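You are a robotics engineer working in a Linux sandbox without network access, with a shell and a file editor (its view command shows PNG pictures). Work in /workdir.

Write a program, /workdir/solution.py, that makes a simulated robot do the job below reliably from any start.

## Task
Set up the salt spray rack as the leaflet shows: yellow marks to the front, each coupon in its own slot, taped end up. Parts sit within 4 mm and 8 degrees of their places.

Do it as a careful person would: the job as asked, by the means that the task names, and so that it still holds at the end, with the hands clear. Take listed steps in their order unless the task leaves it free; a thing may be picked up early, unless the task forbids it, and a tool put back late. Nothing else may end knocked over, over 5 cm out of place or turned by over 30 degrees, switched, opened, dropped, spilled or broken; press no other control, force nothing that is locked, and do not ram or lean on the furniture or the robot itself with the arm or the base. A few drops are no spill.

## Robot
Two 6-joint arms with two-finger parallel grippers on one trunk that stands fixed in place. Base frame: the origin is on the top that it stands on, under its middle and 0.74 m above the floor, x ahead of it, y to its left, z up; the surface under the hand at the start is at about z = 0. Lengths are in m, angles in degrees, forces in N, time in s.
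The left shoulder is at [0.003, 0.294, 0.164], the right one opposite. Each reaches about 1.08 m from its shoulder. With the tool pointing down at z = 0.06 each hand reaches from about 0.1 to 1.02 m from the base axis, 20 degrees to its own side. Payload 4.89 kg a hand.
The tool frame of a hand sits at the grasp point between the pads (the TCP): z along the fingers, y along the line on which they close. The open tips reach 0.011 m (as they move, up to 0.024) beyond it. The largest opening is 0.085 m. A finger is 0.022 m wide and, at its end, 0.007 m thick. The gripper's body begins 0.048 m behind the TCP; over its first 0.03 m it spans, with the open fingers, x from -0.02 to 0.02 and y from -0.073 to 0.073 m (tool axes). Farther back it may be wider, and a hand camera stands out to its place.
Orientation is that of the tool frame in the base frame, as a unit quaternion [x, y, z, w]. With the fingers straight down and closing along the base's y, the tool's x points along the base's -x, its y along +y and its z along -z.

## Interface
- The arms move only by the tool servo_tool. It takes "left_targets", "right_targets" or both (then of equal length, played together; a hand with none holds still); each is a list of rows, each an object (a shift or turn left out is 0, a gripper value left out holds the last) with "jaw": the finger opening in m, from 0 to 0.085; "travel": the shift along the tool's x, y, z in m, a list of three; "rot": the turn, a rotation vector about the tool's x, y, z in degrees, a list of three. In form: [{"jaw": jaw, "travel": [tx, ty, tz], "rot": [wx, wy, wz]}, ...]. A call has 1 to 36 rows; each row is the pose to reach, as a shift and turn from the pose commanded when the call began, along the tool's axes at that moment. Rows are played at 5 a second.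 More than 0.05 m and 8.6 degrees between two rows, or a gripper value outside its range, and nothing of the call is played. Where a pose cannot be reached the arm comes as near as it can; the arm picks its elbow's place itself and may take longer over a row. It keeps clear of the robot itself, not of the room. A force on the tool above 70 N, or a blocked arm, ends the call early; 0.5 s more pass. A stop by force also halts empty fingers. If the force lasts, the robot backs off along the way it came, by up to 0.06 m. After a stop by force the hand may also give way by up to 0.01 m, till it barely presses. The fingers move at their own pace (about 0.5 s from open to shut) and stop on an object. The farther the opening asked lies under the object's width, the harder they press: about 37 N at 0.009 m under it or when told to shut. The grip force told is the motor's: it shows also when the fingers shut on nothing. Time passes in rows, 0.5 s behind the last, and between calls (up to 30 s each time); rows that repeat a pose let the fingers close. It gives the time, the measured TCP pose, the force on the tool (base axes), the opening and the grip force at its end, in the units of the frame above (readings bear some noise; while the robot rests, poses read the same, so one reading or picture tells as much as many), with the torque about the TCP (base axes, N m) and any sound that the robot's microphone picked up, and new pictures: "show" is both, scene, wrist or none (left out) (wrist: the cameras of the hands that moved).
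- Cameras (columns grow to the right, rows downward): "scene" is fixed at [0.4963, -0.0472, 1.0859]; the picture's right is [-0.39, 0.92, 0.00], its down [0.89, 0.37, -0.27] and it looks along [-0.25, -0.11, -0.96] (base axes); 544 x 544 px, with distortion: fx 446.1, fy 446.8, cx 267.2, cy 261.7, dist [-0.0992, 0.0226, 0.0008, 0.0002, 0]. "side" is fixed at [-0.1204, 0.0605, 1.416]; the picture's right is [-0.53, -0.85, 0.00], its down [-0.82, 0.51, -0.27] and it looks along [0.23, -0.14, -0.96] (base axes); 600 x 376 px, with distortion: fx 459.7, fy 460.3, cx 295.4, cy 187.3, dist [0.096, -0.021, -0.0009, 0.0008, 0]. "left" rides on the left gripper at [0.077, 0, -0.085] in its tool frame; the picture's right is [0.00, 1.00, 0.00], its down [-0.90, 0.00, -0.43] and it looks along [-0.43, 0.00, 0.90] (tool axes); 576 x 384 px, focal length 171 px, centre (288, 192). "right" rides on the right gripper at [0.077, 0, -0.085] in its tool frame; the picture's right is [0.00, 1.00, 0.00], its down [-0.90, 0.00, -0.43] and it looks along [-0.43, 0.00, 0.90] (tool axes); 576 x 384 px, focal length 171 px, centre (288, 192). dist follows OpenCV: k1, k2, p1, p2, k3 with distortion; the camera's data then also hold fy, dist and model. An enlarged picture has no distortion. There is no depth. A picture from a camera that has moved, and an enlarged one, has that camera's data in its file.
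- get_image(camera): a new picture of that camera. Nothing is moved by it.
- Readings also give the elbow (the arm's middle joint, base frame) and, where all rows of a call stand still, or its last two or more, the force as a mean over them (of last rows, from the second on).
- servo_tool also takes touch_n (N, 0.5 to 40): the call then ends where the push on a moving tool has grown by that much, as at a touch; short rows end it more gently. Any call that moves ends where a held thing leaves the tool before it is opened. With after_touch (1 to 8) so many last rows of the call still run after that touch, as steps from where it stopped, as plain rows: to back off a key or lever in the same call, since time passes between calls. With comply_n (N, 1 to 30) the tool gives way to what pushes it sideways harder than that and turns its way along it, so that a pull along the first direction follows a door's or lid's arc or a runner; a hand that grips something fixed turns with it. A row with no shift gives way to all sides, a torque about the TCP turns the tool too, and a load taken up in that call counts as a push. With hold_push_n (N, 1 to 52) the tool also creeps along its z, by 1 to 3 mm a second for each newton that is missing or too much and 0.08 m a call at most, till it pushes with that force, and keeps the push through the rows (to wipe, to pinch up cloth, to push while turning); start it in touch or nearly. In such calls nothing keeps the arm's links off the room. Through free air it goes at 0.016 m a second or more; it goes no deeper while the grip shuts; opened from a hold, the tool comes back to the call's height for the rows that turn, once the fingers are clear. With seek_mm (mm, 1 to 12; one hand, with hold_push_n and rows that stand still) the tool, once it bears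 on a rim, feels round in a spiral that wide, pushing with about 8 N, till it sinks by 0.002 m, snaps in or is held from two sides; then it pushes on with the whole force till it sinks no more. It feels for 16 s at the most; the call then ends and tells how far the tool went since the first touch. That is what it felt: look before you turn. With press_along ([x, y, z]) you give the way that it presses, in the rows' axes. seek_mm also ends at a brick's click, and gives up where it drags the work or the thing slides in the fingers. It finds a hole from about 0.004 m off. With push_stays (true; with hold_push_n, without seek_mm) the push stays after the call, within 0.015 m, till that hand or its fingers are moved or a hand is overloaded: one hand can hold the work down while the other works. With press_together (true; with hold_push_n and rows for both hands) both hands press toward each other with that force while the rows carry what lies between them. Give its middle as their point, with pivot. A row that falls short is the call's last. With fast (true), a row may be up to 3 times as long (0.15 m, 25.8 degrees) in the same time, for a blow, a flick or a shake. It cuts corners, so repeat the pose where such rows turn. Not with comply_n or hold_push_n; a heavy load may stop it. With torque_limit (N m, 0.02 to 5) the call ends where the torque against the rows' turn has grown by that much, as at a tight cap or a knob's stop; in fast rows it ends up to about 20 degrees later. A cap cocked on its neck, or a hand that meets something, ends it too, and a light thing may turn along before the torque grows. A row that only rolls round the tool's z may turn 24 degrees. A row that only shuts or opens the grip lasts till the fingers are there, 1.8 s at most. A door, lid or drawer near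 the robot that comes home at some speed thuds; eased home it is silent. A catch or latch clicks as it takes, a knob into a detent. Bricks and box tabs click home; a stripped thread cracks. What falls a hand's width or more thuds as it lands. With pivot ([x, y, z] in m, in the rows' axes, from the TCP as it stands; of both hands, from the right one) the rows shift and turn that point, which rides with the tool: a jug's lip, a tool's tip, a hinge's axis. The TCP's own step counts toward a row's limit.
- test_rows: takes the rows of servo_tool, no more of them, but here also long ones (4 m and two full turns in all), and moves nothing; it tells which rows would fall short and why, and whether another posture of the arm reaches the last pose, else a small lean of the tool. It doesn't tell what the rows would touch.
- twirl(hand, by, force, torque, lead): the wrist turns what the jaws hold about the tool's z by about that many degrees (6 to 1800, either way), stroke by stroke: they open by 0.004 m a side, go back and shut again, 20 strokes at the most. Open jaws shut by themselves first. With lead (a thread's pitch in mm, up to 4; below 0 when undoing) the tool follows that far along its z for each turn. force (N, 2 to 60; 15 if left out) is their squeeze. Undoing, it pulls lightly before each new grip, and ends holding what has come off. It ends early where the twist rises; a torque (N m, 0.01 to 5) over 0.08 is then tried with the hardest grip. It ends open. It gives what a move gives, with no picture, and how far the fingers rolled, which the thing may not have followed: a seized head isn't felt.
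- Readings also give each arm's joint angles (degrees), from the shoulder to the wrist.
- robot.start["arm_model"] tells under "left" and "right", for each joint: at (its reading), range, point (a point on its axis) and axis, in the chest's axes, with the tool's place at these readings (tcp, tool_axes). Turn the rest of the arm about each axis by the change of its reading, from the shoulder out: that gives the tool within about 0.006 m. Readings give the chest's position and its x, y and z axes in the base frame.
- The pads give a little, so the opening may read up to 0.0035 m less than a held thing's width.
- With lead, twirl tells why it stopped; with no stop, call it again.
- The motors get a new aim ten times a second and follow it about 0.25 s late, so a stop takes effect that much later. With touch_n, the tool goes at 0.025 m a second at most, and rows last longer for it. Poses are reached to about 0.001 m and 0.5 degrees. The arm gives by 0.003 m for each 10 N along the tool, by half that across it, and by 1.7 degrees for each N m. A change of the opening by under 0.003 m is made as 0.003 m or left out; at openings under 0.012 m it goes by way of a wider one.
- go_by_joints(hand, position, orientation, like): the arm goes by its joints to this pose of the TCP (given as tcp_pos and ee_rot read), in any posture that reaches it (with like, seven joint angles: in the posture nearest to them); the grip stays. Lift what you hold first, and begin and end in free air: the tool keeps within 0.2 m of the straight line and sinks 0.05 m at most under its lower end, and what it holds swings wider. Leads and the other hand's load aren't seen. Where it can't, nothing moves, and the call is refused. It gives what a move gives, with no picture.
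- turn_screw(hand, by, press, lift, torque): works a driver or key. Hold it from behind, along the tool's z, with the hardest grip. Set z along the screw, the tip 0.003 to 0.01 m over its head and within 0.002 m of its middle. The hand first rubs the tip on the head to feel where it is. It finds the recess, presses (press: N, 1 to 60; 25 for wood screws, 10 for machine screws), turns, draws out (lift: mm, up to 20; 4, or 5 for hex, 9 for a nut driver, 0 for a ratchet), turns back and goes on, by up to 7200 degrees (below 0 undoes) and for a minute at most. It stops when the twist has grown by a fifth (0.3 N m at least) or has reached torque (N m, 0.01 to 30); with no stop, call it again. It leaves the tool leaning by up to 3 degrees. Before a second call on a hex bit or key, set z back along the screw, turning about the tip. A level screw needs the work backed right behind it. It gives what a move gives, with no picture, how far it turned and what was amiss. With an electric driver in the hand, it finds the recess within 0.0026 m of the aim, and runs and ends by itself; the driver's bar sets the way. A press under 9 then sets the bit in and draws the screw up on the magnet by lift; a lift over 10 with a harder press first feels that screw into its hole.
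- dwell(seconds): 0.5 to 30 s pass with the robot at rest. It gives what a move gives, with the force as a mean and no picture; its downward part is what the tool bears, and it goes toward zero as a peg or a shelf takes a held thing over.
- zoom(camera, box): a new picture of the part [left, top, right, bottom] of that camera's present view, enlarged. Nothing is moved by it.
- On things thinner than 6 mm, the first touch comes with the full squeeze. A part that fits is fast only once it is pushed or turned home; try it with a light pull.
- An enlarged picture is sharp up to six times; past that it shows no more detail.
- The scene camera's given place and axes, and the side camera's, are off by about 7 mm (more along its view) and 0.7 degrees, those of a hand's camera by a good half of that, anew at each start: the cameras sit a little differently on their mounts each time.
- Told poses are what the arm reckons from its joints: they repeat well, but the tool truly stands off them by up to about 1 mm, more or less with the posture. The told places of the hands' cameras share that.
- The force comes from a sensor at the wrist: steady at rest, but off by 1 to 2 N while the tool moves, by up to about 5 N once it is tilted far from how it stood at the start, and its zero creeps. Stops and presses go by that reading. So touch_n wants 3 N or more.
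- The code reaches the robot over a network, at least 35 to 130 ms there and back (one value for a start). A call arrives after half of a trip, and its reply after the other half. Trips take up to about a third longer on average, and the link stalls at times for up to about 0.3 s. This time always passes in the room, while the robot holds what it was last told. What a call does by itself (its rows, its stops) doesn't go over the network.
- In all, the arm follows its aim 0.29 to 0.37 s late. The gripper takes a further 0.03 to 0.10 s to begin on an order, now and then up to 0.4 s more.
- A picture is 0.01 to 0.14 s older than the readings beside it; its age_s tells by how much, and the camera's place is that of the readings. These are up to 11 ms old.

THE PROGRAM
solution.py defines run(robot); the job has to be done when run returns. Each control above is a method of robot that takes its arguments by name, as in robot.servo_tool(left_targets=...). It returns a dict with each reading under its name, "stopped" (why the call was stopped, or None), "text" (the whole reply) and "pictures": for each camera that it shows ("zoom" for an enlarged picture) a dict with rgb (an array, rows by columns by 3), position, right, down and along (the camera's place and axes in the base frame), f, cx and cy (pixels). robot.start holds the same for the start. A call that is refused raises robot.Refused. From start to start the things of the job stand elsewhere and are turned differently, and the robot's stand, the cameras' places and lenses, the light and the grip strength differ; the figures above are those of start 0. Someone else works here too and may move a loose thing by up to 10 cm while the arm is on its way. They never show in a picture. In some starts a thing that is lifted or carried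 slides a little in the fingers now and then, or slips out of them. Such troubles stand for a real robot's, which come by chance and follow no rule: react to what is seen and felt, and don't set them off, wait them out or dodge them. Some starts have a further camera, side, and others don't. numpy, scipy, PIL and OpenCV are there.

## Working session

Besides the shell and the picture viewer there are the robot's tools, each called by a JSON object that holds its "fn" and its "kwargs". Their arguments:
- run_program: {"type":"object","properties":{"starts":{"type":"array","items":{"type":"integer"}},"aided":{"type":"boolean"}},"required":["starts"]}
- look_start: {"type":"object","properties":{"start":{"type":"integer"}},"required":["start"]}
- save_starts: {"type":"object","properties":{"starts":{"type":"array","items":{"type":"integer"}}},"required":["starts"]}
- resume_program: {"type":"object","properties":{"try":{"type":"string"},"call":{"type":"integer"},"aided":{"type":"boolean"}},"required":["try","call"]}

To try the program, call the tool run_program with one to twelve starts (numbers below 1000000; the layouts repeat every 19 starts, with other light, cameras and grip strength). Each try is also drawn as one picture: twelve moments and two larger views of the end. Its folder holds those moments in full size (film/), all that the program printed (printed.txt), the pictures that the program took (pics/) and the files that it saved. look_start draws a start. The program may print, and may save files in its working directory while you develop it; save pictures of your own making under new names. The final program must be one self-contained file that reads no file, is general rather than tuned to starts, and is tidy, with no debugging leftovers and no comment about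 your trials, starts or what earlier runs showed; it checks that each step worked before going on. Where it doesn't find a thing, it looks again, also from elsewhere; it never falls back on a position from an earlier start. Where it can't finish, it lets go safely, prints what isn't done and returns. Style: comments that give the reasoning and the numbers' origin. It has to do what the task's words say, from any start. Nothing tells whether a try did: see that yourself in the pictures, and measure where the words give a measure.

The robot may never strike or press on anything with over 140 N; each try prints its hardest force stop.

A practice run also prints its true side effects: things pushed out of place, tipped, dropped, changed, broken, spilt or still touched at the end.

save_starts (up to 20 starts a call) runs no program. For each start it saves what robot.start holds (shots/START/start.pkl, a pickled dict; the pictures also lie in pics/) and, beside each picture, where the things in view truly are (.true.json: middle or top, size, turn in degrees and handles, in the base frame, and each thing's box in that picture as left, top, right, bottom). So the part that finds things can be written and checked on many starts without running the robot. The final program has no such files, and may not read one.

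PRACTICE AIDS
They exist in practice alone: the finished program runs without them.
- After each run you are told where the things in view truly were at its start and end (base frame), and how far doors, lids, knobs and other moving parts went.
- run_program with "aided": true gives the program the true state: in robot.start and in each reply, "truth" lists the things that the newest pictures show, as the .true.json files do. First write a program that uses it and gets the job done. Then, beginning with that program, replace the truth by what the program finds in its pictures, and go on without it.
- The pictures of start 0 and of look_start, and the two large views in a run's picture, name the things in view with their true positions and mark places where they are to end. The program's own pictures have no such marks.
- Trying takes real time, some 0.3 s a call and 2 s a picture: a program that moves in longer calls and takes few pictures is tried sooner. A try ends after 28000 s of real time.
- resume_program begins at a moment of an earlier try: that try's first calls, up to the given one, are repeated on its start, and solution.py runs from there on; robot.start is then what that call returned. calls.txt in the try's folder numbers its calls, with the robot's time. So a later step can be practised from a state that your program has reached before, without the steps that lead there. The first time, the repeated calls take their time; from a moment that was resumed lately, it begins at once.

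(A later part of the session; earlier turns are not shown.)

```bash
cd /workdir && cat src/80_planner.py src/90_job.py
```

```text
# ------------------------------------------------------------------ choosing how to move a part
LIFT = 0.04  # parts and fingers are drawn out this far; the deepest seat is 27 mm
# Things must not be brushed. The guard only holds the hand back, which at worst leaves less of the pads on the part.
LEAST_ROOM = (0.0012, -0.008)
Move = namedtuple("Move", "cost thing hand grasp pick put place")


def way_out(T):
    """A part that stands is drawn out along its own axis, any other straight up."""
    return T[:3, 2] if T[2, 2] > 0.85 else UP


class Place:
    """A part is let in `depth` deep to the pose T, and comes to rest at `settled`.

    Both are in the frame of `holder`: a thing, the part in another place, or None for the robot's."""

    def __init__(self, kind, holder, T, depth=0.0, settled=None):
        self.kind, self.holder, self.depth, self.part = kind, holder, depth, None
        self.T, self.settled = T, T if settled is None else settled

    def under(self):
        return self.holder.part if isinstance(self.holder, Place) else self.holder

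    def ready(self):
        return self.holder is None or (self.under() is not None and self.under().known)

    def filled(self):
        return self.part is not None and self.part.known

    def goal(self):
        return self.T if self.holder is None else self.under().T @ self.T

    def rest(self):
        return self.goal() @ inv(self.T) @ self.settled

    def holder_pose(self):
        """A part that holds another has under a millimetre of play in its own place."""
        return self.holder.rest() if isinstance(self.holder, Place) else self.holder.T


class Planner:
    """Chooses hand and grasp for a part in the scene as it is now; `failed` counts tries that went wrong."""

    def __init__(self, body, thing, failed, swings=None):
        self.body, self.scene, self.thing, self.failed = body, body.scene, thing, failed
        self.solids, self.swings, self.memory = self.scene.obstacles(thing), swings or body.swings(), {}

    def ways(self, hand, grasp, T):
        """The tool poses for a grasp of the part at T, one for each turn that leaves the part the same,
        with their postures and what their lean and their lack of room cost."""
        key = hand, grasp, T.tobytes()
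        if key not in self.memory:
            tools = T @ self.thing.kind.alike @ grasp.T
            shares = (0, 0.2, 0.5, 1)
            back = tools[:, None] @ np.array([shift(z=-k * LIFT) for k in shares])
            out = np.array([pose(k * LIFT * way_out(T)) for k in shares]) @ tools[:, None]
            ok, room = tools[:, 2, 2] < -0.25, np.full((len(tools), 2), FAR)  # the hand leans by 75 degrees at most
            for paths, jaw in ((back, grasp.width + PLAY), (out, grasp.width)):
                if ok.any():
                    space = Space(hand, jaw, self.solids, self.scene.table, self.swings[hand])
                    room[ok] = np.minimum(room[ok], space.room(paths[ok]))
                    ok &= np.all(room > LEAST_ROOM, 1)
            tools, (things, guard) = tools[ok], room[ok].T
            cost = (np.interp(things, (0, 0.004, 0.012), (4, 0.7, 0)) + 2 * (1 + tools[:, 2, 2])
                    + np.interp(guard, (-0.008, 0, 0.008), (8, 0.7, 0)))
            self.memory[key] = tools, solve_arm(hand, tools), cost
        return self.memory[key]

    def vacant(self, place):
        """Whether the part's way into a place is free of other parts."""
        G = place.goal()
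        P, r = carried(np.array([pose(k * LIFT * way_out(G)) @ G for k in (0, 0.5, 1)]), self.thing.kind.spheres)
        return clearance(self.scene.obstacles(self.thing, place.under(), *self.scene.things[:4]), P, r).min() > -0.001

    def move(self, T, place):
        """The cheapest way to take the part from the pose T to a place, or None."""
        best = None
        for grasp in self.thing.kind.grasps if self.vacant(place) else ():
            if best and grasp.cost + 0.5 >= best.cost:
                break
            # Only what lies within 14 degrees of flat can be skimmed.
            for hand in () if grasp.skim and abs(T[2, 1]) < 0.97 else HANDS:
                picks, q1, cost1 = self.ways(hand, grasp, T)
                if not len(picks):
                    continue
                puts, q2, cost2 = self.ways(hand, grasp, place.goal())
                if not len(puts):
                    continue
                cost = grasp.cost + 2 * self.failed[self.thing, hand, grasp] + 0.5 * self.failed[self.thing, hand]
                cost = cost + cost1 + 0.2 * norm((q1 - self.body.joints(hand)) * SWEEP)
                cost = cost[:, None] + cost2 + 0.5 * norm((q1[:, None] - q2) * SWEEP)
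                i, j = np.unravel_index(cost.argmin(), cost.shape)
                if not best or cost[i, j] < best.cost:
                    best = Move(cost[i, j], self.thing, hand, grasp, picks[i], puts[j], place)
        return best

    def stops(self):
        """Places where the part can be put down and taken anew: holders of the stand, free spots of the table."""
        scene, kind, X = self.scene, self.thing.kind, self.thing.middle()
        if kind in COUPONS and scene.stand.known:
            for T in sorted(scene.vacant_holders(), key=lambda T: norm(T[:3, 3] - X)):
                yield Place(kind, scene.stand, inv(scene.stand.T) @ T, HOLDER_DEPTH)
        near, far, right, left = scene.table
        P = np.stack(np.meshgrid(np.arange(near + 0.12, far - 0.1, 0.02), np.arange(right + 0.1, left - 0.1, 0.02), 0.02), -1)
        P = P.reshape(-1, 3)
        room = np.min([s.distance(P) for s in self.solids + grown(FIXED, 0.05)], 0)
        merit = np.where(room > kind.look.size + 0.015, np.minimum(room, 0.13) - 0.1 * norm(P - X), -np.inf)
        for _ in range(4):
            spot = P[merit.argmax()]
            if np.isinf(merit.max()):
                return
            merit[norm(P - spot) < 0.15] = -np.inf
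            for T in kind.rests:
                centred = shift(*-apply(T, kind.look.centre)[:2]) @ T
                for yaw in (0,) if kind.round and T[2, 2] > 0.9 else range(0, 360, 45):
                    yield Place(kind, None, flat(*spot[:2], yaw) @ centred)

    def direct(self, T, places):
        return cheapest(self.move(T, place) for place in places)

    def detour(self, places, later=None):
        """The move to a stop from which this planner, or a `later` one, gets the part on to one of the places."""
        found = []
        for stop in self.stops():
            first = self.move(self.thing.T, stop)
            onward = first and (later or self).direct(stop.goal(), places)
            if onward:
                found.append(first._replace(cost=first.cost + onward.cost))
            if len(found) == 6:
                break
        return cheapest(found)


def cheapest(moves):
    return min(filter(None, moves), key=lambda move: move.cost, default=None)


# ------------------------------------------------------------------ the job
# Forces (N) that count as a touch: well over the sensor's drift, and too little to harm a part.
TOUCH, SNAG = 7, 15
# Told to shut this far under a part's width, the jaws press with their full force.
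SQUEEZE = 0.012
# Where a part that has met the rim of its seat is tried next (m, across its axis).
NUDGES = 0.0013 * np.array([(0, 0), (0, 0), (1, 0), (-1, 0), (0, 1), (0, -1), (1, 1), (-1, -1), (1, -1), (-1, 1)])


def leaflet_steps(base):
    """What the leaflet shows, step by step; left and right are as seen from the base's yellow front.

    Combs go in with their yellow marks to the front. Their slots lean back by 20 degrees,
    and a coupon tips 3 degrees farther in its slot."""
    pockets = [Place(COMB, base, shift(x, 0, PLATE_Z), 0.007) for x in (-POCKET_X, POCKET_X)]
    sockets = [Place(COLLECTOR, base, shift(x, 0, PLATE_Z), 0.016) for x in (-SOCKET_X, SOCKET_X)]
    rows = [[Place(kind, pocket, shift(0, y - 0.0036, 0.006) @ turn("x", -20), 0.021,
                   shift(0, y - 0.004, 0.0055) @ turn("x", -23)) for kind, pocket in zip(COUPONS[i:], pockets)]
            for i, y in ((0, 0.03), (2, 0), (4, -0.03))]
    return [pockets, *rows, sockets, [Place(FUNNEL, socket, shift(z=0.048), 0.027) for socket in sockets]]


def square(X, reach):
    return X[0] - reach, X[0] + reach, X[1] - reach, X[1] + reach


class Job(Body):
    def __init__(self, robot):
        super().__init__(robot)
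        self.steps = leaflet_steps(self.scene.base)
        self.places = [place for step in self.steps for place in step]
        self.failed, self.missed = Counter(), Counter()

    # -------------------------------------------------------------- knowing where things are
    def survey(self):
        """Finds the table and what stands on it, and with that how the two cameras truly sit."""
        scene = self.scene
        for hand in HANDS:
            self.line(hand, shift(z=max(0.4 - self.tool(hand)[2, 3], 0)) @ self.tool(hand), rest=2)
        views = [self.look(hand) for hand in HANDS]
        for times in (2, 3):
            scene.table = table_extent(views)
            views = self.sweep(times, views)
            scene.table = table_extent(views)
            scene.take_stock(views)
            self.may_swing = True
        for thing in (scene.leaflet, scene.base, scene.stand):
            if not thing.known:
                raise Trouble(f"the {thing.name} is not in view")
        close = [view for hand in HANDS[::-1] for thing in (scene.base, scene.stand)
                 for view in self.around(thing.points(), 0.32, 2, [hand], subject=thing, margin=0.05)]
        calibrate(scene.known(), views + close, scene.hiding)
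        for camera in self.cameras.values():
            camera.whiten(close, scene.base, scene.hiding(scene.base))
        scene.tell_ends(scene.base, close)
        scene.sort_coupons(close)

    def vouch(self):
        """A part that others still sit in is there, however little of it shows."""
        for place in self.places:
            if place.filled() and place.under() in self.scene.parts:
                place.under().known = True

    def review(self, views, X):
        self.scene.review(views, X)
        self.vouch()

    def hints(self, thing):
        """Poses that a lost thing is likely to be in: where it was, or in a seat made for it."""
        hints = [thing.T] if thing.T is not None else []
        hints += [p.rest() for p in self.places if p.kind is thing.kind and p.ready() and not p.filled()]
        return hints + (self.scene.vacant_holders() if thing.kind in COUPONS and self.scene.stand.known else [])

    def search(self, thing):
        """Looks for a lost thing round where it was, then all over the table; tells whether it was found."""
        scene, was, wrong = self.scene, thing.T, []

        def found(views, area):
            for _ in range(3):
                if not scene.find(thing, views, area, self.hints(thing), True, not_at=wrong):
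                    break
                wrong.append(thing.middle())
                if self.inspect(thing):
                    return True
                thing.T = was
            return False

        if was is not None:
            X = thing.middle()
            views = self.around(patch(X, 0.13), 0.34, 3, slopes=(55, 68, 80))
            self.review(views, X)
            if found(views, square(X, 0.22)):
                return True
        return found(self.sweep(), scene.table)

    def inspect(self, thing):
        """Settles from close by how a thing lies that has been seen roughly; tells whether it is there."""
        scene, X = self.scene, thing.middle()
        views = self.around(thing.points(), 0.17 + 1.2 * thing.look.size, 3, subject=thing, margin=0.035)
        if not views:  # it is checked when the hand comes for it
            return True
        self.review(views, X)
        thing.known = False
        if scene.find(thing, views, square(X, 0.04), self.hints(thing), True):
            scene.tell_ends(thing, views)
            thing.known = scene.refit(thing, views, ANYHOW)
        self.judge(thing, views)
        return thing.known

    def judge(self, thing, views):
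        """Notes which of its places a part that has just been measured is in; tells whether it is in one."""
        for place in self.places:
            if place.part is thing:
                place.part = None
        for place in self.places:
            if place.kind is thing.kind and thing.known and place.ready() and within(thing.kind, thing.T, place.rest(), 0.015, 15):
                self.scene.confirm(place.under(), place.holder_pose(), views)
                # Stricter than the task's 4 mm and 8 degrees: a comb with an end on the rim is 3.5 mm high and 4 degrees off.
                D = thing.middle() - apply(place.rest(), thing.look.centre)
                if D[2] < 0.0025 and within(thing.kind, thing.T, place.rest(), 0.004, 3.5 if thing.kind is COMB else 6):
                    place.part = thing
                    self.scene.put(thing, place.rest())
                    return True
        return False

    def refit_base(self, views):
        """Measures the base anew, and takes the parts in it along; tells whether it is there."""
        base = self.scene.base
        base.known = self.scene.refit(base, views)
        for place in self.places:
            if place.filled() and place.ready():
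                self.scene.put(place.part, place.rest())
        return base.known

    def see_load(self, place=None, witnessed=False):
        """Measures how the held part sits now; returns its hand's view, which also shows the place.

        If `witnessed`, the other hand looks on. Its view is laid on the holder, so that it tells how the two stand to each other."""
        grip = self.grip
        hand, thing = grip.hand, grip.thing
        if self.jaw(hand) < grip.width - SQUEEZE / 2:
            self.lose()
            raise Trouble(f"the {thing.name} has slipped out")
        points = np.vstack([thing.points(), patch(place.goal()[:3, 3], 0.04)]) if place else thing.points()
        views = [self.look(hand, points, 0.02)]
        if witnessed:
            views.append(self.look(other(hand), points, 0.04))
            masked = copy(views[1])
            masked.robot = masked.robot + thing.solids()
            self.scene.anchor(masked, place.under())
            views[1].told = masked.told
        T = self.scene.refit_held(thing, self.tool(hand), views)
        if T is None:
            raise Trouble(f"the {thing.name} is not seen between the fingers")
        thing.T, grip.T = T, inv(T) @ self.tool(hand)
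        grip.plain = self.scene.exposed(thing, T, views)
        views[0].robot += thing.solids()
        return views[0]

    def post_witness(self):
        """Brings the free hand to where it sees the held part from the side; tells whether there is such a place."""
        thing, hands = self.grip.thing, [other(self.grip.hand)]
        return any(self.around(thing.points(), distance, 1, hands, (25, 38, 52), thing) for distance in (0.3, 0.42, 0.55))

    # -------------------------------------------------------------- moving a part
    def stand_off(self, hand, T, jaw):
        """The pose straight behind T that has the tips clear of loose things, as far as there is room."""
        poses = np.array([T @ shift(z=-d) for d in np.arange(0, 0.101, 0.01)])
        paths = [(T, behind) for behind in poses]
        room = (Space(hand, jaw, self.scene.obstacles(), self.scene.table).room(paths) + (0, 0.004)).min(1)
        for i in range(1, len(poses)):
            if room[i] < min(room[0] - 0.002, 0.001) or room[i] < -0.5:
                return poses[i - 1]
            if i * 0.01 >= LIFT and apply(poses[i], (0, 0, tip_reach(jaw)))[2] > OVER_LOOSE:
                break
        return poses[i]

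    def withdraw(self, hand):
        T = self.stand_off(hand, self.tool(hand), self.jaw(hand))
        self.park(other(hand), self.parks(hand, [T]))
        self.line(hand, T, 0.015, rest=2)

    def pick(self, move):
        """Takes a part up; tells False, with nothing touched, if it does not lie quite as planned for."""
        scene, thing, hand, grasp = self.scene, move.thing, move.hand, move.grasp
        jaw, planned = min(grasp.width + PLAY, OPEN), thing.T
        hover = self.stand_off(hand, move.pick, jaw)
        self.set_jaw(hand, jaw)
        if not self.travel(hand, hover, [move.pick, move.put, self.stand_off(hand, move.put, jaw)]):
            raise Trouble(f"there is no way to the {thing.name}")
        known = scene.known()
        self.review([self.look(hand)], thing.middle())
        views = [self.look(hand, thing.points())]
        thing.known = scene.refit(thing, views)
        if thing.known:
            scene.tell_ends(thing, views)
        if scene.known() != known or not within(thing.kind, thing.T, planned, 0.004, 5):
            return False

        def aim():
            return min(thing.T @ thing.kind.alike @ grasp.T, key=lambda T: gap(T, move.pick)[1])

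        self.settle(hand, aim() @ inv(move.pick) @ hover)
        if self.line(hand, aim(), 0.005, touch=TOUCH):
            thing.known = False
            raise Trouble(f"the fingers met something on their way to the {thing.name}")
        self.settle(hand, aim())
        thing.known = scene.refit(thing, views + [self.look(hand, thing.points())], AT_REST)
        if not thing.known:
            raise Trouble(f"the {thing.name} is not between the fingers")
        if grasp.skim and self.line(hand, shift(z=-0.007) @ self.tool(hand), 0.001, touch=TOUCH):
            # The tips swing forward as they shut; they are to end just on the surface.
            advance = (tip_reach(grasp.width) - tip_reach(jaw)) * -self.tool(hand)[2, 2]
            self.line(hand, shift(z=0.8 * advance) @ self.tool(hand))
        self.set_jaw(hand, grasp.width - SQUEEZE)
        # The jaws centre the part between them.
        T = inv(thing.T) @ self.tool(hand)
        self.grip, thing.known = Grip(hand, thing, grasp.width, T @ shift(y=(inv(T) @ inv(thing.T) @ aim())[1, 3])), False
        if abs(self.jaw(hand) - grasp.width) > 0.005:
            self.lose()
            raise Trouble(f"the jaws did not shut on the {thing.name} as they should")
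        if self.line(hand, pose(LIFT * way_out(thing.T)) @ self.tool(hand), 0.005, rest=2, touch=SNAG):
            raise Trouble(f"the {thing.name} is caught on something")
        self.see_load()
        return True

    def put(self, place):
        """Takes the held part to a place, lets it in and sees how it has come to rest."""
        scene, grip = self.scene, self.grip
        hand, thing = grip.hand, grip.thing
        tools, Q, cost = Planner(self, thing, self.failed).ways(hand, grip, place.goal())
        if not len(tools):
            raise Trouble(f"the {thing.name} does not fit in as it is held")
        chosen = tools[np.argmin(cost + 0.5 * norm((Q - self.joints(hand)) * SWEEP))]
        spin = inv(place.goal()) @ chosen @ inv(grip.T)

        def at(height, nudge=(0, 0)):
            return pose(height * way_out(place.goal())) @ place.goal() @ shift(*nudge) @ spin @ grip.T

        def height():
            return (thing.T[:3, 3] - place.goal()[:3, 3]) @ way_out(place.goal())

        def check_holder():
            if place.holder:
                place.under().known = scene.confirm(place.under(), place.holder_pose(), views[-2:])
                self.vouch()
            if not place.ready():
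                raise Trouble(f"the {place.under().name} is not where it was")

        if not self.travel(hand, at(LIFT), [chosen]):
            raise Trouble(f"there is no way to carry the {thing.name}")
        views = [self.see_load(place), self.look(hand)]
        views[1].robot += thing.solids()
        self.review(views[1:], place.goal()[:3, 3])
        if place in self.places and not self.refit_base(views) or not place.ready():
            raise Trouble("the rack is not as it was")
        check_holder()
        witnessed = False
        for i, nudge in enumerate(NUDGES):
            if place.holder and not witnessed and (i == 1 or i == 0 and not grip.plain):
                witnessed = self.post_witness()
                self.see_load(place, witnessed)
            self.settle(hand, at(place.depth + 0.008))
            views.append(self.see_load(place, witnessed))
            check_holder()
            self.settle(hand, at(place.depth + 0.004, nudge))
            # The arm gives by 2 mm before the touch is felt, and the part may have slid up a little.
            touched = self.line(hand, at(-0.007, nudge), 0.002, touch=TOUCH)
            if not touched or height() > 0.0025:
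                self.see_load(place, witnessed)
            if touched and height() < 0.0025:
                break
            self.line(hand, pose((place.depth + 0.008 - height()) * way_out(place.goal())) @ self.tool(hand), 0.008)
        else:
            if place.holder:
                place.under().known = False
            raise Trouble(f"the {thing.name} does not go in")
        self.grip = None
        scene.put(thing, place.rest())
        self.set_jaw(hand, grip.width + PLAY)
        self.withdraw(hand)
        views = [self.look(hand, thing.points(), 0.03)]
        seen = scene.refit(thing, views, ANYHOW)
        scene.tell_ends(thing, views)
        if not (seen and self.judge(thing, views)):
            self.inspect(thing)

    def put_aside(self):
        """Puts the held part down at the first stop that suits the grip."""
        self.see_load()
        planner = Planner(self, self.grip.thing, self.failed)
        for stop in planner.stops():
            if planner.vacant(stop) and len(planner.ways(self.grip.hand, self.grip, stop.goal())[0]):
                return self.put(stop)
        raise Trouble("there is nowhere to put it")

    def recover(self):
        """Frees the hand after trouble. A part that cannot be put aside is lowered till it touches."""
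        hand = self.busy
        if self.grip:
            with suppress(Trouble):
                self.put_aside()
        if self.grip:
            with suppress(Trouble):
                self.line(hand, shift(z=0.015 - self.tool(hand)[2, 3]) @ self.tool(hand), 0.005, touch=TOUCH)
            self.lose()
        self.withdraw(hand)
        self.call("dwell", seconds=2)  # what has fallen comes to rest

    # -------------------------------------------------------------- the steps
    def waiting(self, places):
        """The loose parts that could go into these places now, each with those that are for its kind."""
        pairs = [(thing, [p for p in places if p.kind is thing.kind and p.ready() and not p.filled()])
                 for thing in self.scene.known(*(p.part for p in self.places))]
        return [(thing, own) for thing, own in pairs if own]

    def rescue(self, move):
        """A part in the rack may bar a shoulder. If the move would so cut another part off, the move that gets it nearer."""
        now, then = self.swings(), self.swings(move)
        if all(then[hand][0] <= now[hand][0] + 2 and then[hand][1] >= now[hand][1] - 2 for hand in HANDS):
            return None
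        for thing, own in self.waiting(self.places):
            later = Planner(self, thing, self.failed, then)
            if thing is not move.thing and not (later.direct(thing.T, own) or later.detour(own)):
                first = Planner(self, thing, self.failed).detour(own, later)
                if first:
                    return first
        return None

    def advance(self, places):
        """Makes the easiest move that brings a part to one of the places, or nearer to it."""
        jobs = [(Planner(self, thing, self.failed), own) for thing, own in self.waiting(places)]
        move = (cheapest(planner.direct(planner.thing.T, own) for planner, own in jobs)
                or cheapest(planner.detour(own) for planner, own in jobs))
        if not move:
            # It may have been misjudged, or be missing: all that this step needs is looked for anew.
            self.missed.clear()
            for planner, _ in jobs:
                planner.thing.known = False
            raise Trouble(f"there is no {places[0].kind.name} that can be taken")
        move = self.rescue(move) or move
        tried = (move.thing, move.hand), (move.thing, move.hand, move.grasp)
        self.failed.update(tried)
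        if self.pick(move):
            self.put(move.place)
        else:
            self.failed.subtract(dict.fromkeys(tried, 0.8))

    def check(self):
        """Looks the finished rack over from all sides; a part that is in doubt counts as lost."""
        scene = self.scene
        views = self.around(np.vstack([p.part.points() for p in self.places]), 0.36, 4, subject=scene.base)
        self.refit_base(views)
        for thing in scene.parts:
            match = scene.match(thing, thing.T, views, ANYHOW)
            thing.known = match.score >= LIKELY and within(thing.kind, match.T, thing.T, 0.004, 7)
        self.vouch()
        return all(place.filled() for place in self.places)

    def work(self):
        """Does one more piece of the job; tells whether all of it is done."""
        if self.scene.stand.kind is FULL_STAND:
            self.survey()
        for thing in self.scene.things:
            if not thing.known and self.missed[thing] < 2 and not self.search(thing):
                self.missed[thing] += 1
        for step in self.steps:
            places = [place for place in step if not place.filled()]
            if places:
                self.advance(places)
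                return False
        return self.check()

    def run(self):
        done, shaken, most, patience = False, False, 0, PATIENCE
        while not done and patience:
            try:
                if shaken:
                    shaken = False
                    self.recover()
                done = self.work()
            except Trouble as trouble:
                print(f"Trouble: {trouble}.")
                shaken = True
            filled = sum(place.filled() for place in self.places)
            most, patience = max(most, filled), PATIENCE if filled > most else patience - 1
        if self.scene.table is not None:
            with suppress(Trouble):
                if shaken:
                    self.recover()
                self.park(self.busy, self.parks(other(self.busy), [self.tool(other(self.busy))]))
        missing = [place.kind.name for place in self.places if not place.filled()]
        print(f"Not in place: {', '.join(missing)}." if missing else "The rack is set up.")


PATIENCE = 14  # tries without one more part in its place, before the job is given up


def run(robot):
    Job(robot).run()
```

```bash
cd /workdir && cat src/10_geom.py src/20_kin.py src/30_solids.py src/50_arms.py
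```

```text
from collections import Counter, namedtuple
from contextlib import suppress
from copy import copy
from functools import cached_property

import cv2
import numpy as np
from scipy.optimize import linear_sum_assignment
from scipy.spatial.transform import Rotation

# ------------------------------------------------------------------ poses
# A pose is a 4 x 4 matrix; lengths are in m, angles in degrees.


def pose(p=(0, 0, 0), R=None):
    T = np.eye(4)
    T[:3, 3] = p
    if R is not None:
        T[:3, :3] = R
    return T


def shift(x=0.0, y=0.0, z=0.0):
    return pose((x, y, z))


def turn(axis, angle):
    return pose(R=Rotation.from_euler(axis, angle, degrees=True).as_matrix())


def flat(x, y, yaw, z=0.0):
    """The pose of something that stands upright."""
    return shift(x, y, z) @ turn("z", yaw)


def small(v):
    """The pose for a shift v[:3] and a rotation vector v[3:] (radians)."""
    return pose(v[:3], cv2.Rodrigues(np.asarray(v[3:6], float))[0])


def inv(T):
    return pose(-T[:3, :3].T @ T[:3, 3], T[:3, :3].T)


def apply(T, P):
    return np.asarray(P, float) @ T[:3, :3].T + T[:3, 3]


def rotvec(T):
    return Rotation.from_matrix(T[:3, :3]).as_rotvec(degrees=True)


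def yaw_of(T):
    return np.degrees(np.arctan2(T[1, 0], T[0, 0]))


def norm(v):
    return np.linalg.norm(v, axis=-1)


def unit(v):
    v = np.asarray(v, float)
    return v / np.maximum(norm(v), 1e-12)[..., None]


def angle(a, b):
    return np.degrees(np.arccos(np.clip(unit(a) @ unit(b), -1, 1)))


def gap(A, B):
    """How far apart two poses are: (m, degrees)."""
    return norm(A[:3, 3] - B[:3, 3]), norm(rotvec(inv(A) @ B))


def between(A, B, t):
    R = Rotation.from_rotvec(t * rotvec(inv(A) @ B), degrees=True).as_matrix()
    return pose(A[:3, 3] + t * (B[:3, 3] - A[:3, 3]), A[:3, :3] @ R)


def frame(p, z, x):
    """The pose at p with this z axis and the x axis as near to x as can be."""
    z = unit(z)
    x = unit(np.asarray(x, float) - z * (z @ np.asarray(x, float)))
    return pose(p, np.column_stack([x, np.cross(z, x), z]))


DOWN = turn("y", 180)  # the tool's fingers straight down


# ------------------------------------------------------------------ the arms
# Link lengths are those of robot.start["arm_model"] with its joints turned to
# zero. The left arm is the mirror image of the right one. q holds the six
# moving joints (the third of the seven readings is always 0).
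HANDS = ("left", "right")
MIRROR = {"left": np.array([1.0, -1.0, 1.0]), "right": np.ones(3)}
ARM_FOOT = np.array([0.06, -0.42, 0.164])
UPPER, FORE, ASIDE, WRIST, TOOL = 0.425, 0.392, 0.134, 0.100, 0.242
# The joints' ranges less a few degrees; the fifth also keeps off its two
# singular postures (0 and 180) and the elbow off the stretched one.
Q_LOW = np.array([-160.0, -90.0, 14.0, -60.0, 15.0, -171.0])
Q_HIGH = np.array([160.0, 105.0, 161.0, 265.0, 165.0, 171.0])
UP = np.array([0.0, 0.0, 1.0])


def other(hand):
    return "left" if hand == "right" else "right"


def skeleton(hand, Q):
    """For rows of joint angles: the tool poses and the links' axes as capsules."""
    q1, q2, q3, q4, q5, q6 = np.radians(np.atleast_2d(Q)).T[:, :, None]
    u = np.cos(q1) * [1, 0, 0] + np.sin(q1) * [0, 1, 0]
    a = np.cross(UP, u)
    elbow = ARM_FOOT + UPPER * (np.sin(q2) * u + np.cos(q2) * UP)
    wrist = elbow + FORE * (np.sin(q2 + q3) * u + np.cos(q2 + q3) * UP)
    pitch = q2 + q3 - q4
    link = np.cos(pitch) * u - np.sin(pitch) * UP
    z = np.cos(q5) * a + np.sin(q5) * np.cross(a, link)
    x = -np.cos(q6) * link - np.sin(q6) * np.cross(z, link)
    hub = wrist + ASIDE * a + WRIST * link
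    ends = np.stack([
        ARM_FOOT - 0.10 * UP + 0 * a, ARM_FOOT + 0.02 * UP + 0 * a,  # foot
        ARM_FOOT + 0 * a, ARM_FOOT + 0.155 * a,                      # shoulder
        ARM_FOOT + 0.138 * a, elbow + 0.138 * a,                     # upper arm
        elbow + 0.155 * a, elbow + 0.02 * a,                         # elbow
        elbow + 0.007 * a, wrist + 0.007 * a,                        # forearm
        wrist - 0.02 * a, wrist + ASIDE * a,                         # wrist 1
        wrist + ASIDE * a - 0.03 * link, hub,                        # wrist 2
        hub - 0.03 * z, hub + 0.10 * z], 1)                          # wrist 3
    m = MIRROR[hand]
    T = np.zeros((len(u), 4, 4))
    T[:, :3, 0], T[:, :3, 2], T[:, :3, 3], T[:, 3, 3] = x * m, z * m, (hub + TOOL * z) * m, 1
    T[:, :3, 1] = np.cross(T[:, :3, 2], T[:, :3, 0])
    return T, (ends * m).reshape(len(u), -1, 2, 3)


LINK_RADII = np.array([0.070, 0.064, 0.054, 0.062, 0.043, 0.044, 0.044, 0.042])


def solve_arm(hand, T):
    """Joint angles (elbow up, as at the start) for tool poses; NaN where there are none."""
    T = np.reshape(T, (-1, 4, 4))
    m = MIRROR[hand]
    x, z = T[:, :3, 0] * m, T[:, :3, 2] * m
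    hub = T[:, :3, 3] * m - TOOL * z - ARM_FOOT
    with np.errstate(invalid="ignore", divide="ignore"):
        q1 = np.arctan2(hub[:, 1], hub[:, 0]) - np.arcsin(ASIDE / np.hypot(hub[:, 0], hub[:, 1]))
        u = np.stack([np.cos(q1), np.sin(q1), 0 * q1], 1)
        a = np.cross(UP, u)
        q5 = np.arccos(np.clip(np.sum(z * a, 1), -1, 1))
        link = unit(np.cross(z, a))
        pitch = np.arctan2(-link[:, 2], np.sum(link * u, 1))
        wrist = hub - WRIST * link
        r, h = np.sum(wrist * u, 1), wrist[:, 2]
        q3 = np.arccos((r * r + h * h - UPPER ** 2 - FORE ** 2) / (2 * UPPER * FORE))
        q2 = np.arctan2(r, h) - np.arctan2(FORE * np.sin(q3), UPPER + FORE * np.cos(q3))
        q6 = np.arctan2(-np.sum(x * np.cross(z, link), 1), -np.sum(x * link, 1))
    Q = np.degrees(np.stack([np.arctan2(u[:, 1], u[:, 0]), q2, q3, q2 + q3 - pitch, q5, q6], 1))
    Q[~np.all((Q >= Q_LOW) & (Q <= Q_HIGH), 1)] = np.nan
    return Q


# ------------------------------------------------------------------ solids
class Solid:
    """A box or an upright cylinder about the pose T, grown all round by `skin`."""

    def __init__(self, T, half, skin=0.0, round_=False):
        self.T, self.half, self.skin, self.round = T, np.asarray(half, float), skin, round_
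        self.reach = np.abs(T[:3, :3]) @ self.half + skin

    def moved(self, T, skin=0.0):
        return Solid(T @ self.T, self.half, self.skin + skin, self.round)

    def distance(self, P):
        d = np.abs((P - self.T[:3, 3]) @ self.T[:3, :3])
        if self.round:
            d = np.stack([np.hypot(d[..., 0], d[..., 1]), d[..., 2]], -1) - self.half[1:]
        else:
            d = d - self.half
        return norm(np.maximum(d, 0)) + np.minimum(d.max(-1), 0) - self.skin

    def blocks(self, eye, P):
        """Which of the sight lines from `eye` to the points P pass through the solid."""
        a = (eye - self.T[:3, 3]) @ self.T[:3, :3]
        d = (P - eye) @ self.T[:3, :3] + 1e-12
        h = self.half + self.skin
        t = (np.stack([-h, h])[:, None] - a) / d
        near, far = t.min(0), t.max(0)
        if self.round:
            A, B = np.sum(d[:, :2] ** 2, 1), d[:, :2] @ a[:2]
            root = B * B - A * (a[:2] @ a[:2] - h[0] ** 2)
            s = np.sqrt(np.maximum(root, 0))
            near[:, 0], far[:, 0] = (-B - s) / A, np.where(root > 0, (-B + s) / A, -1)
        return np.maximum(near.max(1), 0) < np.minimum(far.min(1), 1)


def box(x0, x1, y0, y1, z0, z1, skin=0.0):
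    return Solid(shift((x0 + x1) / 2, (y0 + y1) / 2, (z0 + z1) / 2),
                 ((x1 - x0) / 2, (y1 - y0) / 2, (z1 - z0) / 2), skin)


def drum(r, z0, z1, x=0.0, y=0.0):
    return Solid(shift(x, y, (z0 + z1) / 2), (r, r, (z1 - z0) / 2), round_=True)


def rod(a, b, r):
    a, b = np.asarray(a, float), np.asarray(b, float)
    T = frame((a + b) / 2, b - a + 1e-9, (0.6, 0.7, 0.123))
    return Solid(T, (0, 0, norm(b - a) / 2), r, round_=True)


def grown(solids, skin):
    return [s.moved(np.eye(4), skin) for s in solids]


FAR = 0.05  # clearances are not told apart beyond this


def clearance(solids, P, r):
    """The least gap between the solids and spheres (P: n x m x 3, radii r), for each of the n."""
    r = np.broadcast_to(r, P.shape[:2])
    least = np.full(P.shape[:2], FAR)
    low, high = (P - r[..., None]).min(0) - FAR, (P + r[..., None]).max(0) + FAR
    for s in solids:
        m = np.all((s.T[:3, 3] + s.reach > low) & (s.T[:3, 3] - s.reach < high), 1)
        if m.any():
            least[:, m] = np.minimum(least[:, m], s.distance(P[:, m]) - r[:, m])
    return least.min(1)


# ------------------------------------------------------------------ the robot's body
# The camera mast between the arms (foot, plate, pole, head), measured in pictures.
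MAST = [drum(0.048, 0, 0.08), box(-0.118, 0.078, -0.028, 0.028, 0.07, 0.112),
        rod((-0.005, 0, 0.10), (-0.155, 0, 0.75), 0.024), box(-0.19, -0.05, -0.10, 0.10, 0.75, 0.97)]
FEET = {hand: [drum(*size, *(ARM_FOOT * MIRROR[hand])[:2]) for size in ((0.078, 0, 0.05), (0.07, 0.05, 0.23))]
        for hand in HANDS}
FIXED = MAST + FEET["left"] + FEET["right"]
OPEN = 0.085


def tip_reach(jaw):
    """How far the tips stand beyond the TCP: they swing on links 57.5 mm long."""
    return np.sqrt(0.0575 ** 2 - (0.037 - (OPEN - jaw) / 2) ** 2) - 0.033


def hand_spheres(jaw):
    """The gripper as spheres (x, y, z, r in the tool frame); the first PADS are the fingers."""
    w, t = jaw / 2, tip_reach(jaw)
    knuckle = np.array([w + 0.024, t - 0.052])
    corner = np.array([np.interp(jaw, [0, 0.032, OPEN], v)
                       for v in ([0.052, 0.058, 0.062], [-0.062, -0.070, -0.084])])
    side = [(x, w + 0.0036, t - 0.0036, 0.0036) for x in (-0.0078, 0, 0.0078)]
    side += [(x, w + 0.0068, t - z, 0.0068) for x in (-0.005, 0.005)
             for z in (0.012, 0.019, 0.026, 0.033)]
    pads = [(x, s * y, z, r) for s in (-1, 1) for x, y, z, r in side]
    side = [(x, w + y, t - z, 0.008) for x in (-0.0065, 0.0065)
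            for y, z in ((0.008, 0.043), (0.016, 0.051), (0.024, 0.051))]
    side += [(0, *(knuckle + k * (corner - knuckle)), 0.015) for k in (0.3, 0.65, 1)]
    side += [(x, 0.013 + k * (w - 0.006), -0.078 + k * (t + 0.032), 0.008)
             for x in (-0.012, 0.012) for k in (0.5, 0.75)]
    side += [(0, 0.015, -0.068, 0.022), (0, 0.028, -0.088, 0.022),   # palm
             (-0.041, 0.008, -0.094, 0.019), (-0.041, 0.008, -0.110, 0.019)]  # box at its back
    rest = [(x, s * y, z, r) for s in (-1, 1) for x, y, z, r in side]
    rest += [(0, 0, -0.128, 0.044), (0.052, 0, -0.114, 0.012), (0.081, 0, -0.098, 0.024)]  # camera
    return np.array(pads + rest)


PADS = 22
# The links that move, as spheres strung along their capsules.
_STRUNG = [(i, t) for i, n in enumerate((0, 5, 12, 5, 14, 6, 5, 5)) for t in np.linspace(0, 1, n)]
LINK_OF, ALONG = np.array([i for i, _ in _STRUNG]), np.array([t for _, t in _STRUNG])
SHOULDER = LINK_OF + ALONG <= 2
# Felt with a held part, the ends of upper arm and forearm stand out this much more than they seem to.
BULGES = {(2, 0): 0.033, (2, 1): 0.036, (4, 0): 0.032, (4, 1): 0.016}
BULGE = np.array([BULGES.get(sphere, 0) for sphere in _STRUNG])


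def link_spheres(links):
    a, b = links[:, LINK_OF, 0], links[:, LINK_OF, 1]
    return a + ALONG[:, None] * (b - a), LINK_RADII[LINK_OF]


def carried(T, spheres):
    return spheres[:, :3] @ T[:, :3, :3].transpose(0, 2, 1) + T[:, None, :3, 3], spheres[:, 3]


def to_links(links, which, P, r):
    """The least gap between spheres and some links of the same arm, posture by posture."""
    least = np.full(len(P), FAR)
    for i in which:
        a, d = links[:, i, :1], links[:, i, 1:] - links[:, i, :1]
        t = np.clip(np.sum((P - a) * d, -1) / np.sum(d * d, -1), 0, 1)
        least = np.minimum(least, (norm(P - a - t[..., None] * d) - r).min(1) - LINK_RADII[i])
    return least


def arm_solids(hand, q, spheres, skin=0.0):
    """An arm with its gripper, as an obstacle for the other arm or for a camera."""
    T, links = skeleton(hand, q)
    solids = [rod(a, b, r + skin) for (a, b), r in zip(links[0], LINK_RADII)]
    return solids + [Solid(T[0] @ shift(*s[:3]), (0, 0, 0), s[3] + skin, True) for s in spheres]


# ------------------------------------------------------------------ moving the arms
class Trouble(Exception):
    """A step did not go as planned; the caller looks again and tries anew."""


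class Short(Trouble):
    """The robot's own guard has held an arm back."""


class Arms:
    """The robot's latest readings, and poses turned into rows of servo_tool."""

    def __init__(self, robot):
        self.robot, self.state = robot, dict(robot.start)

    def call(self, name, **arguments):
        try:
            reply = getattr(self.robot, name)(**arguments)
        except self.robot.Refused as refusal:
            raise Trouble(f"a call was refused ({refusal})") from None
        self.state.update(reply)
        return reply

    def tool(self, hand):
        R = Rotation.from_quat(self.state[hand + "_ee_rot"]).as_matrix()
        return pose(self.state[hand + "_tcp_pos"], R)

    def joints(self, hand):
        return np.delete(np.array(self.state[hand + "_joint angles"], float), 2)

    def jaw(self, hand):
        return float(np.clip(self.state[hand + "_gripper_width"], 0, OPEN))

    def follow(self, hand, poses, step, rest=0, touch=None):
        """Plays a path of closely spaced poses; tells whether it ended early at a touch of so many N.

        Rows are picked from it as far apart as `step` (m) and the turn that goes
        with it (8 degrees for 45 mm) allow; `rest` rows let the arm come to rest."""
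        poses = np.asarray(poses)
        while len(poses):
            D = inv(self.tool(hand)) @ poses
            moves = np.hstack([D[:, :3, 3], Rotation.from_matrix(D[:, :3, :3]).as_rotvec(degrees=True)])
            picked, last = [], np.zeros(6)
            for i, move in enumerate(moves):
                ahead = moves[min(i + 1, len(moves) - 1)] - last
                if i == len(moves) - 1 or max(norm(ahead[:3]), norm(ahead[3:]) * 0.045 / 8) > step:
                    picked.append(i)
                    last = move
                    if len(picked) == 36 - rest or norm(move[3:]) > 150:
                        break
            aim, poses = poses[picked[-1]], poses[picked[-1] + 1:]
            picked += picked[-1:] * (0 if len(poses) else rest)
            rows = [{"travel": moves[i, :3].tolist(), "rot": moves[i, 3:].tolist()} for i in picked]
            options = {"touch_n": touch} if touch else {}
            stopped = self.call("servo_tool", **{hand + "_targets": rows}, **options)["stopped"]
            if stopped and "as was asked" in stopped:
                return True
            if stopped:
                raise Trouble(stopped)
            if gap(self.tool(hand), aim)[0] > 0.012:
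                raise Short(f"the {hand} arm fell short")
        return False

    def line(self, hand, T, step=0.03, rest=0, touch=None):
        now = self.tool(hand)
        far, turned = gap(now, T)
        n = int(4 * max(far, turned * 0.045 / 8) / step) + 1
        return self.follow(hand, [between(now, T, (i + 1) / n) for i in range(n)], step, rest, touch)

    def settle(self, hand, T):
        """Goes straight to T and takes out what the move left over."""
        for _ in range(3):
            far, turned = gap(self.tool(hand), T)
            if far > 0.0004 or turned > 0.2:
                self.line(hand, T, 0.012, rest=2)

    def set_jaw(self, hand, jaw):
        self.call("servo_tool", **{hand + "_targets": [{"jaw": float(np.clip(jaw, 0, OPEN))}] * 2})
```

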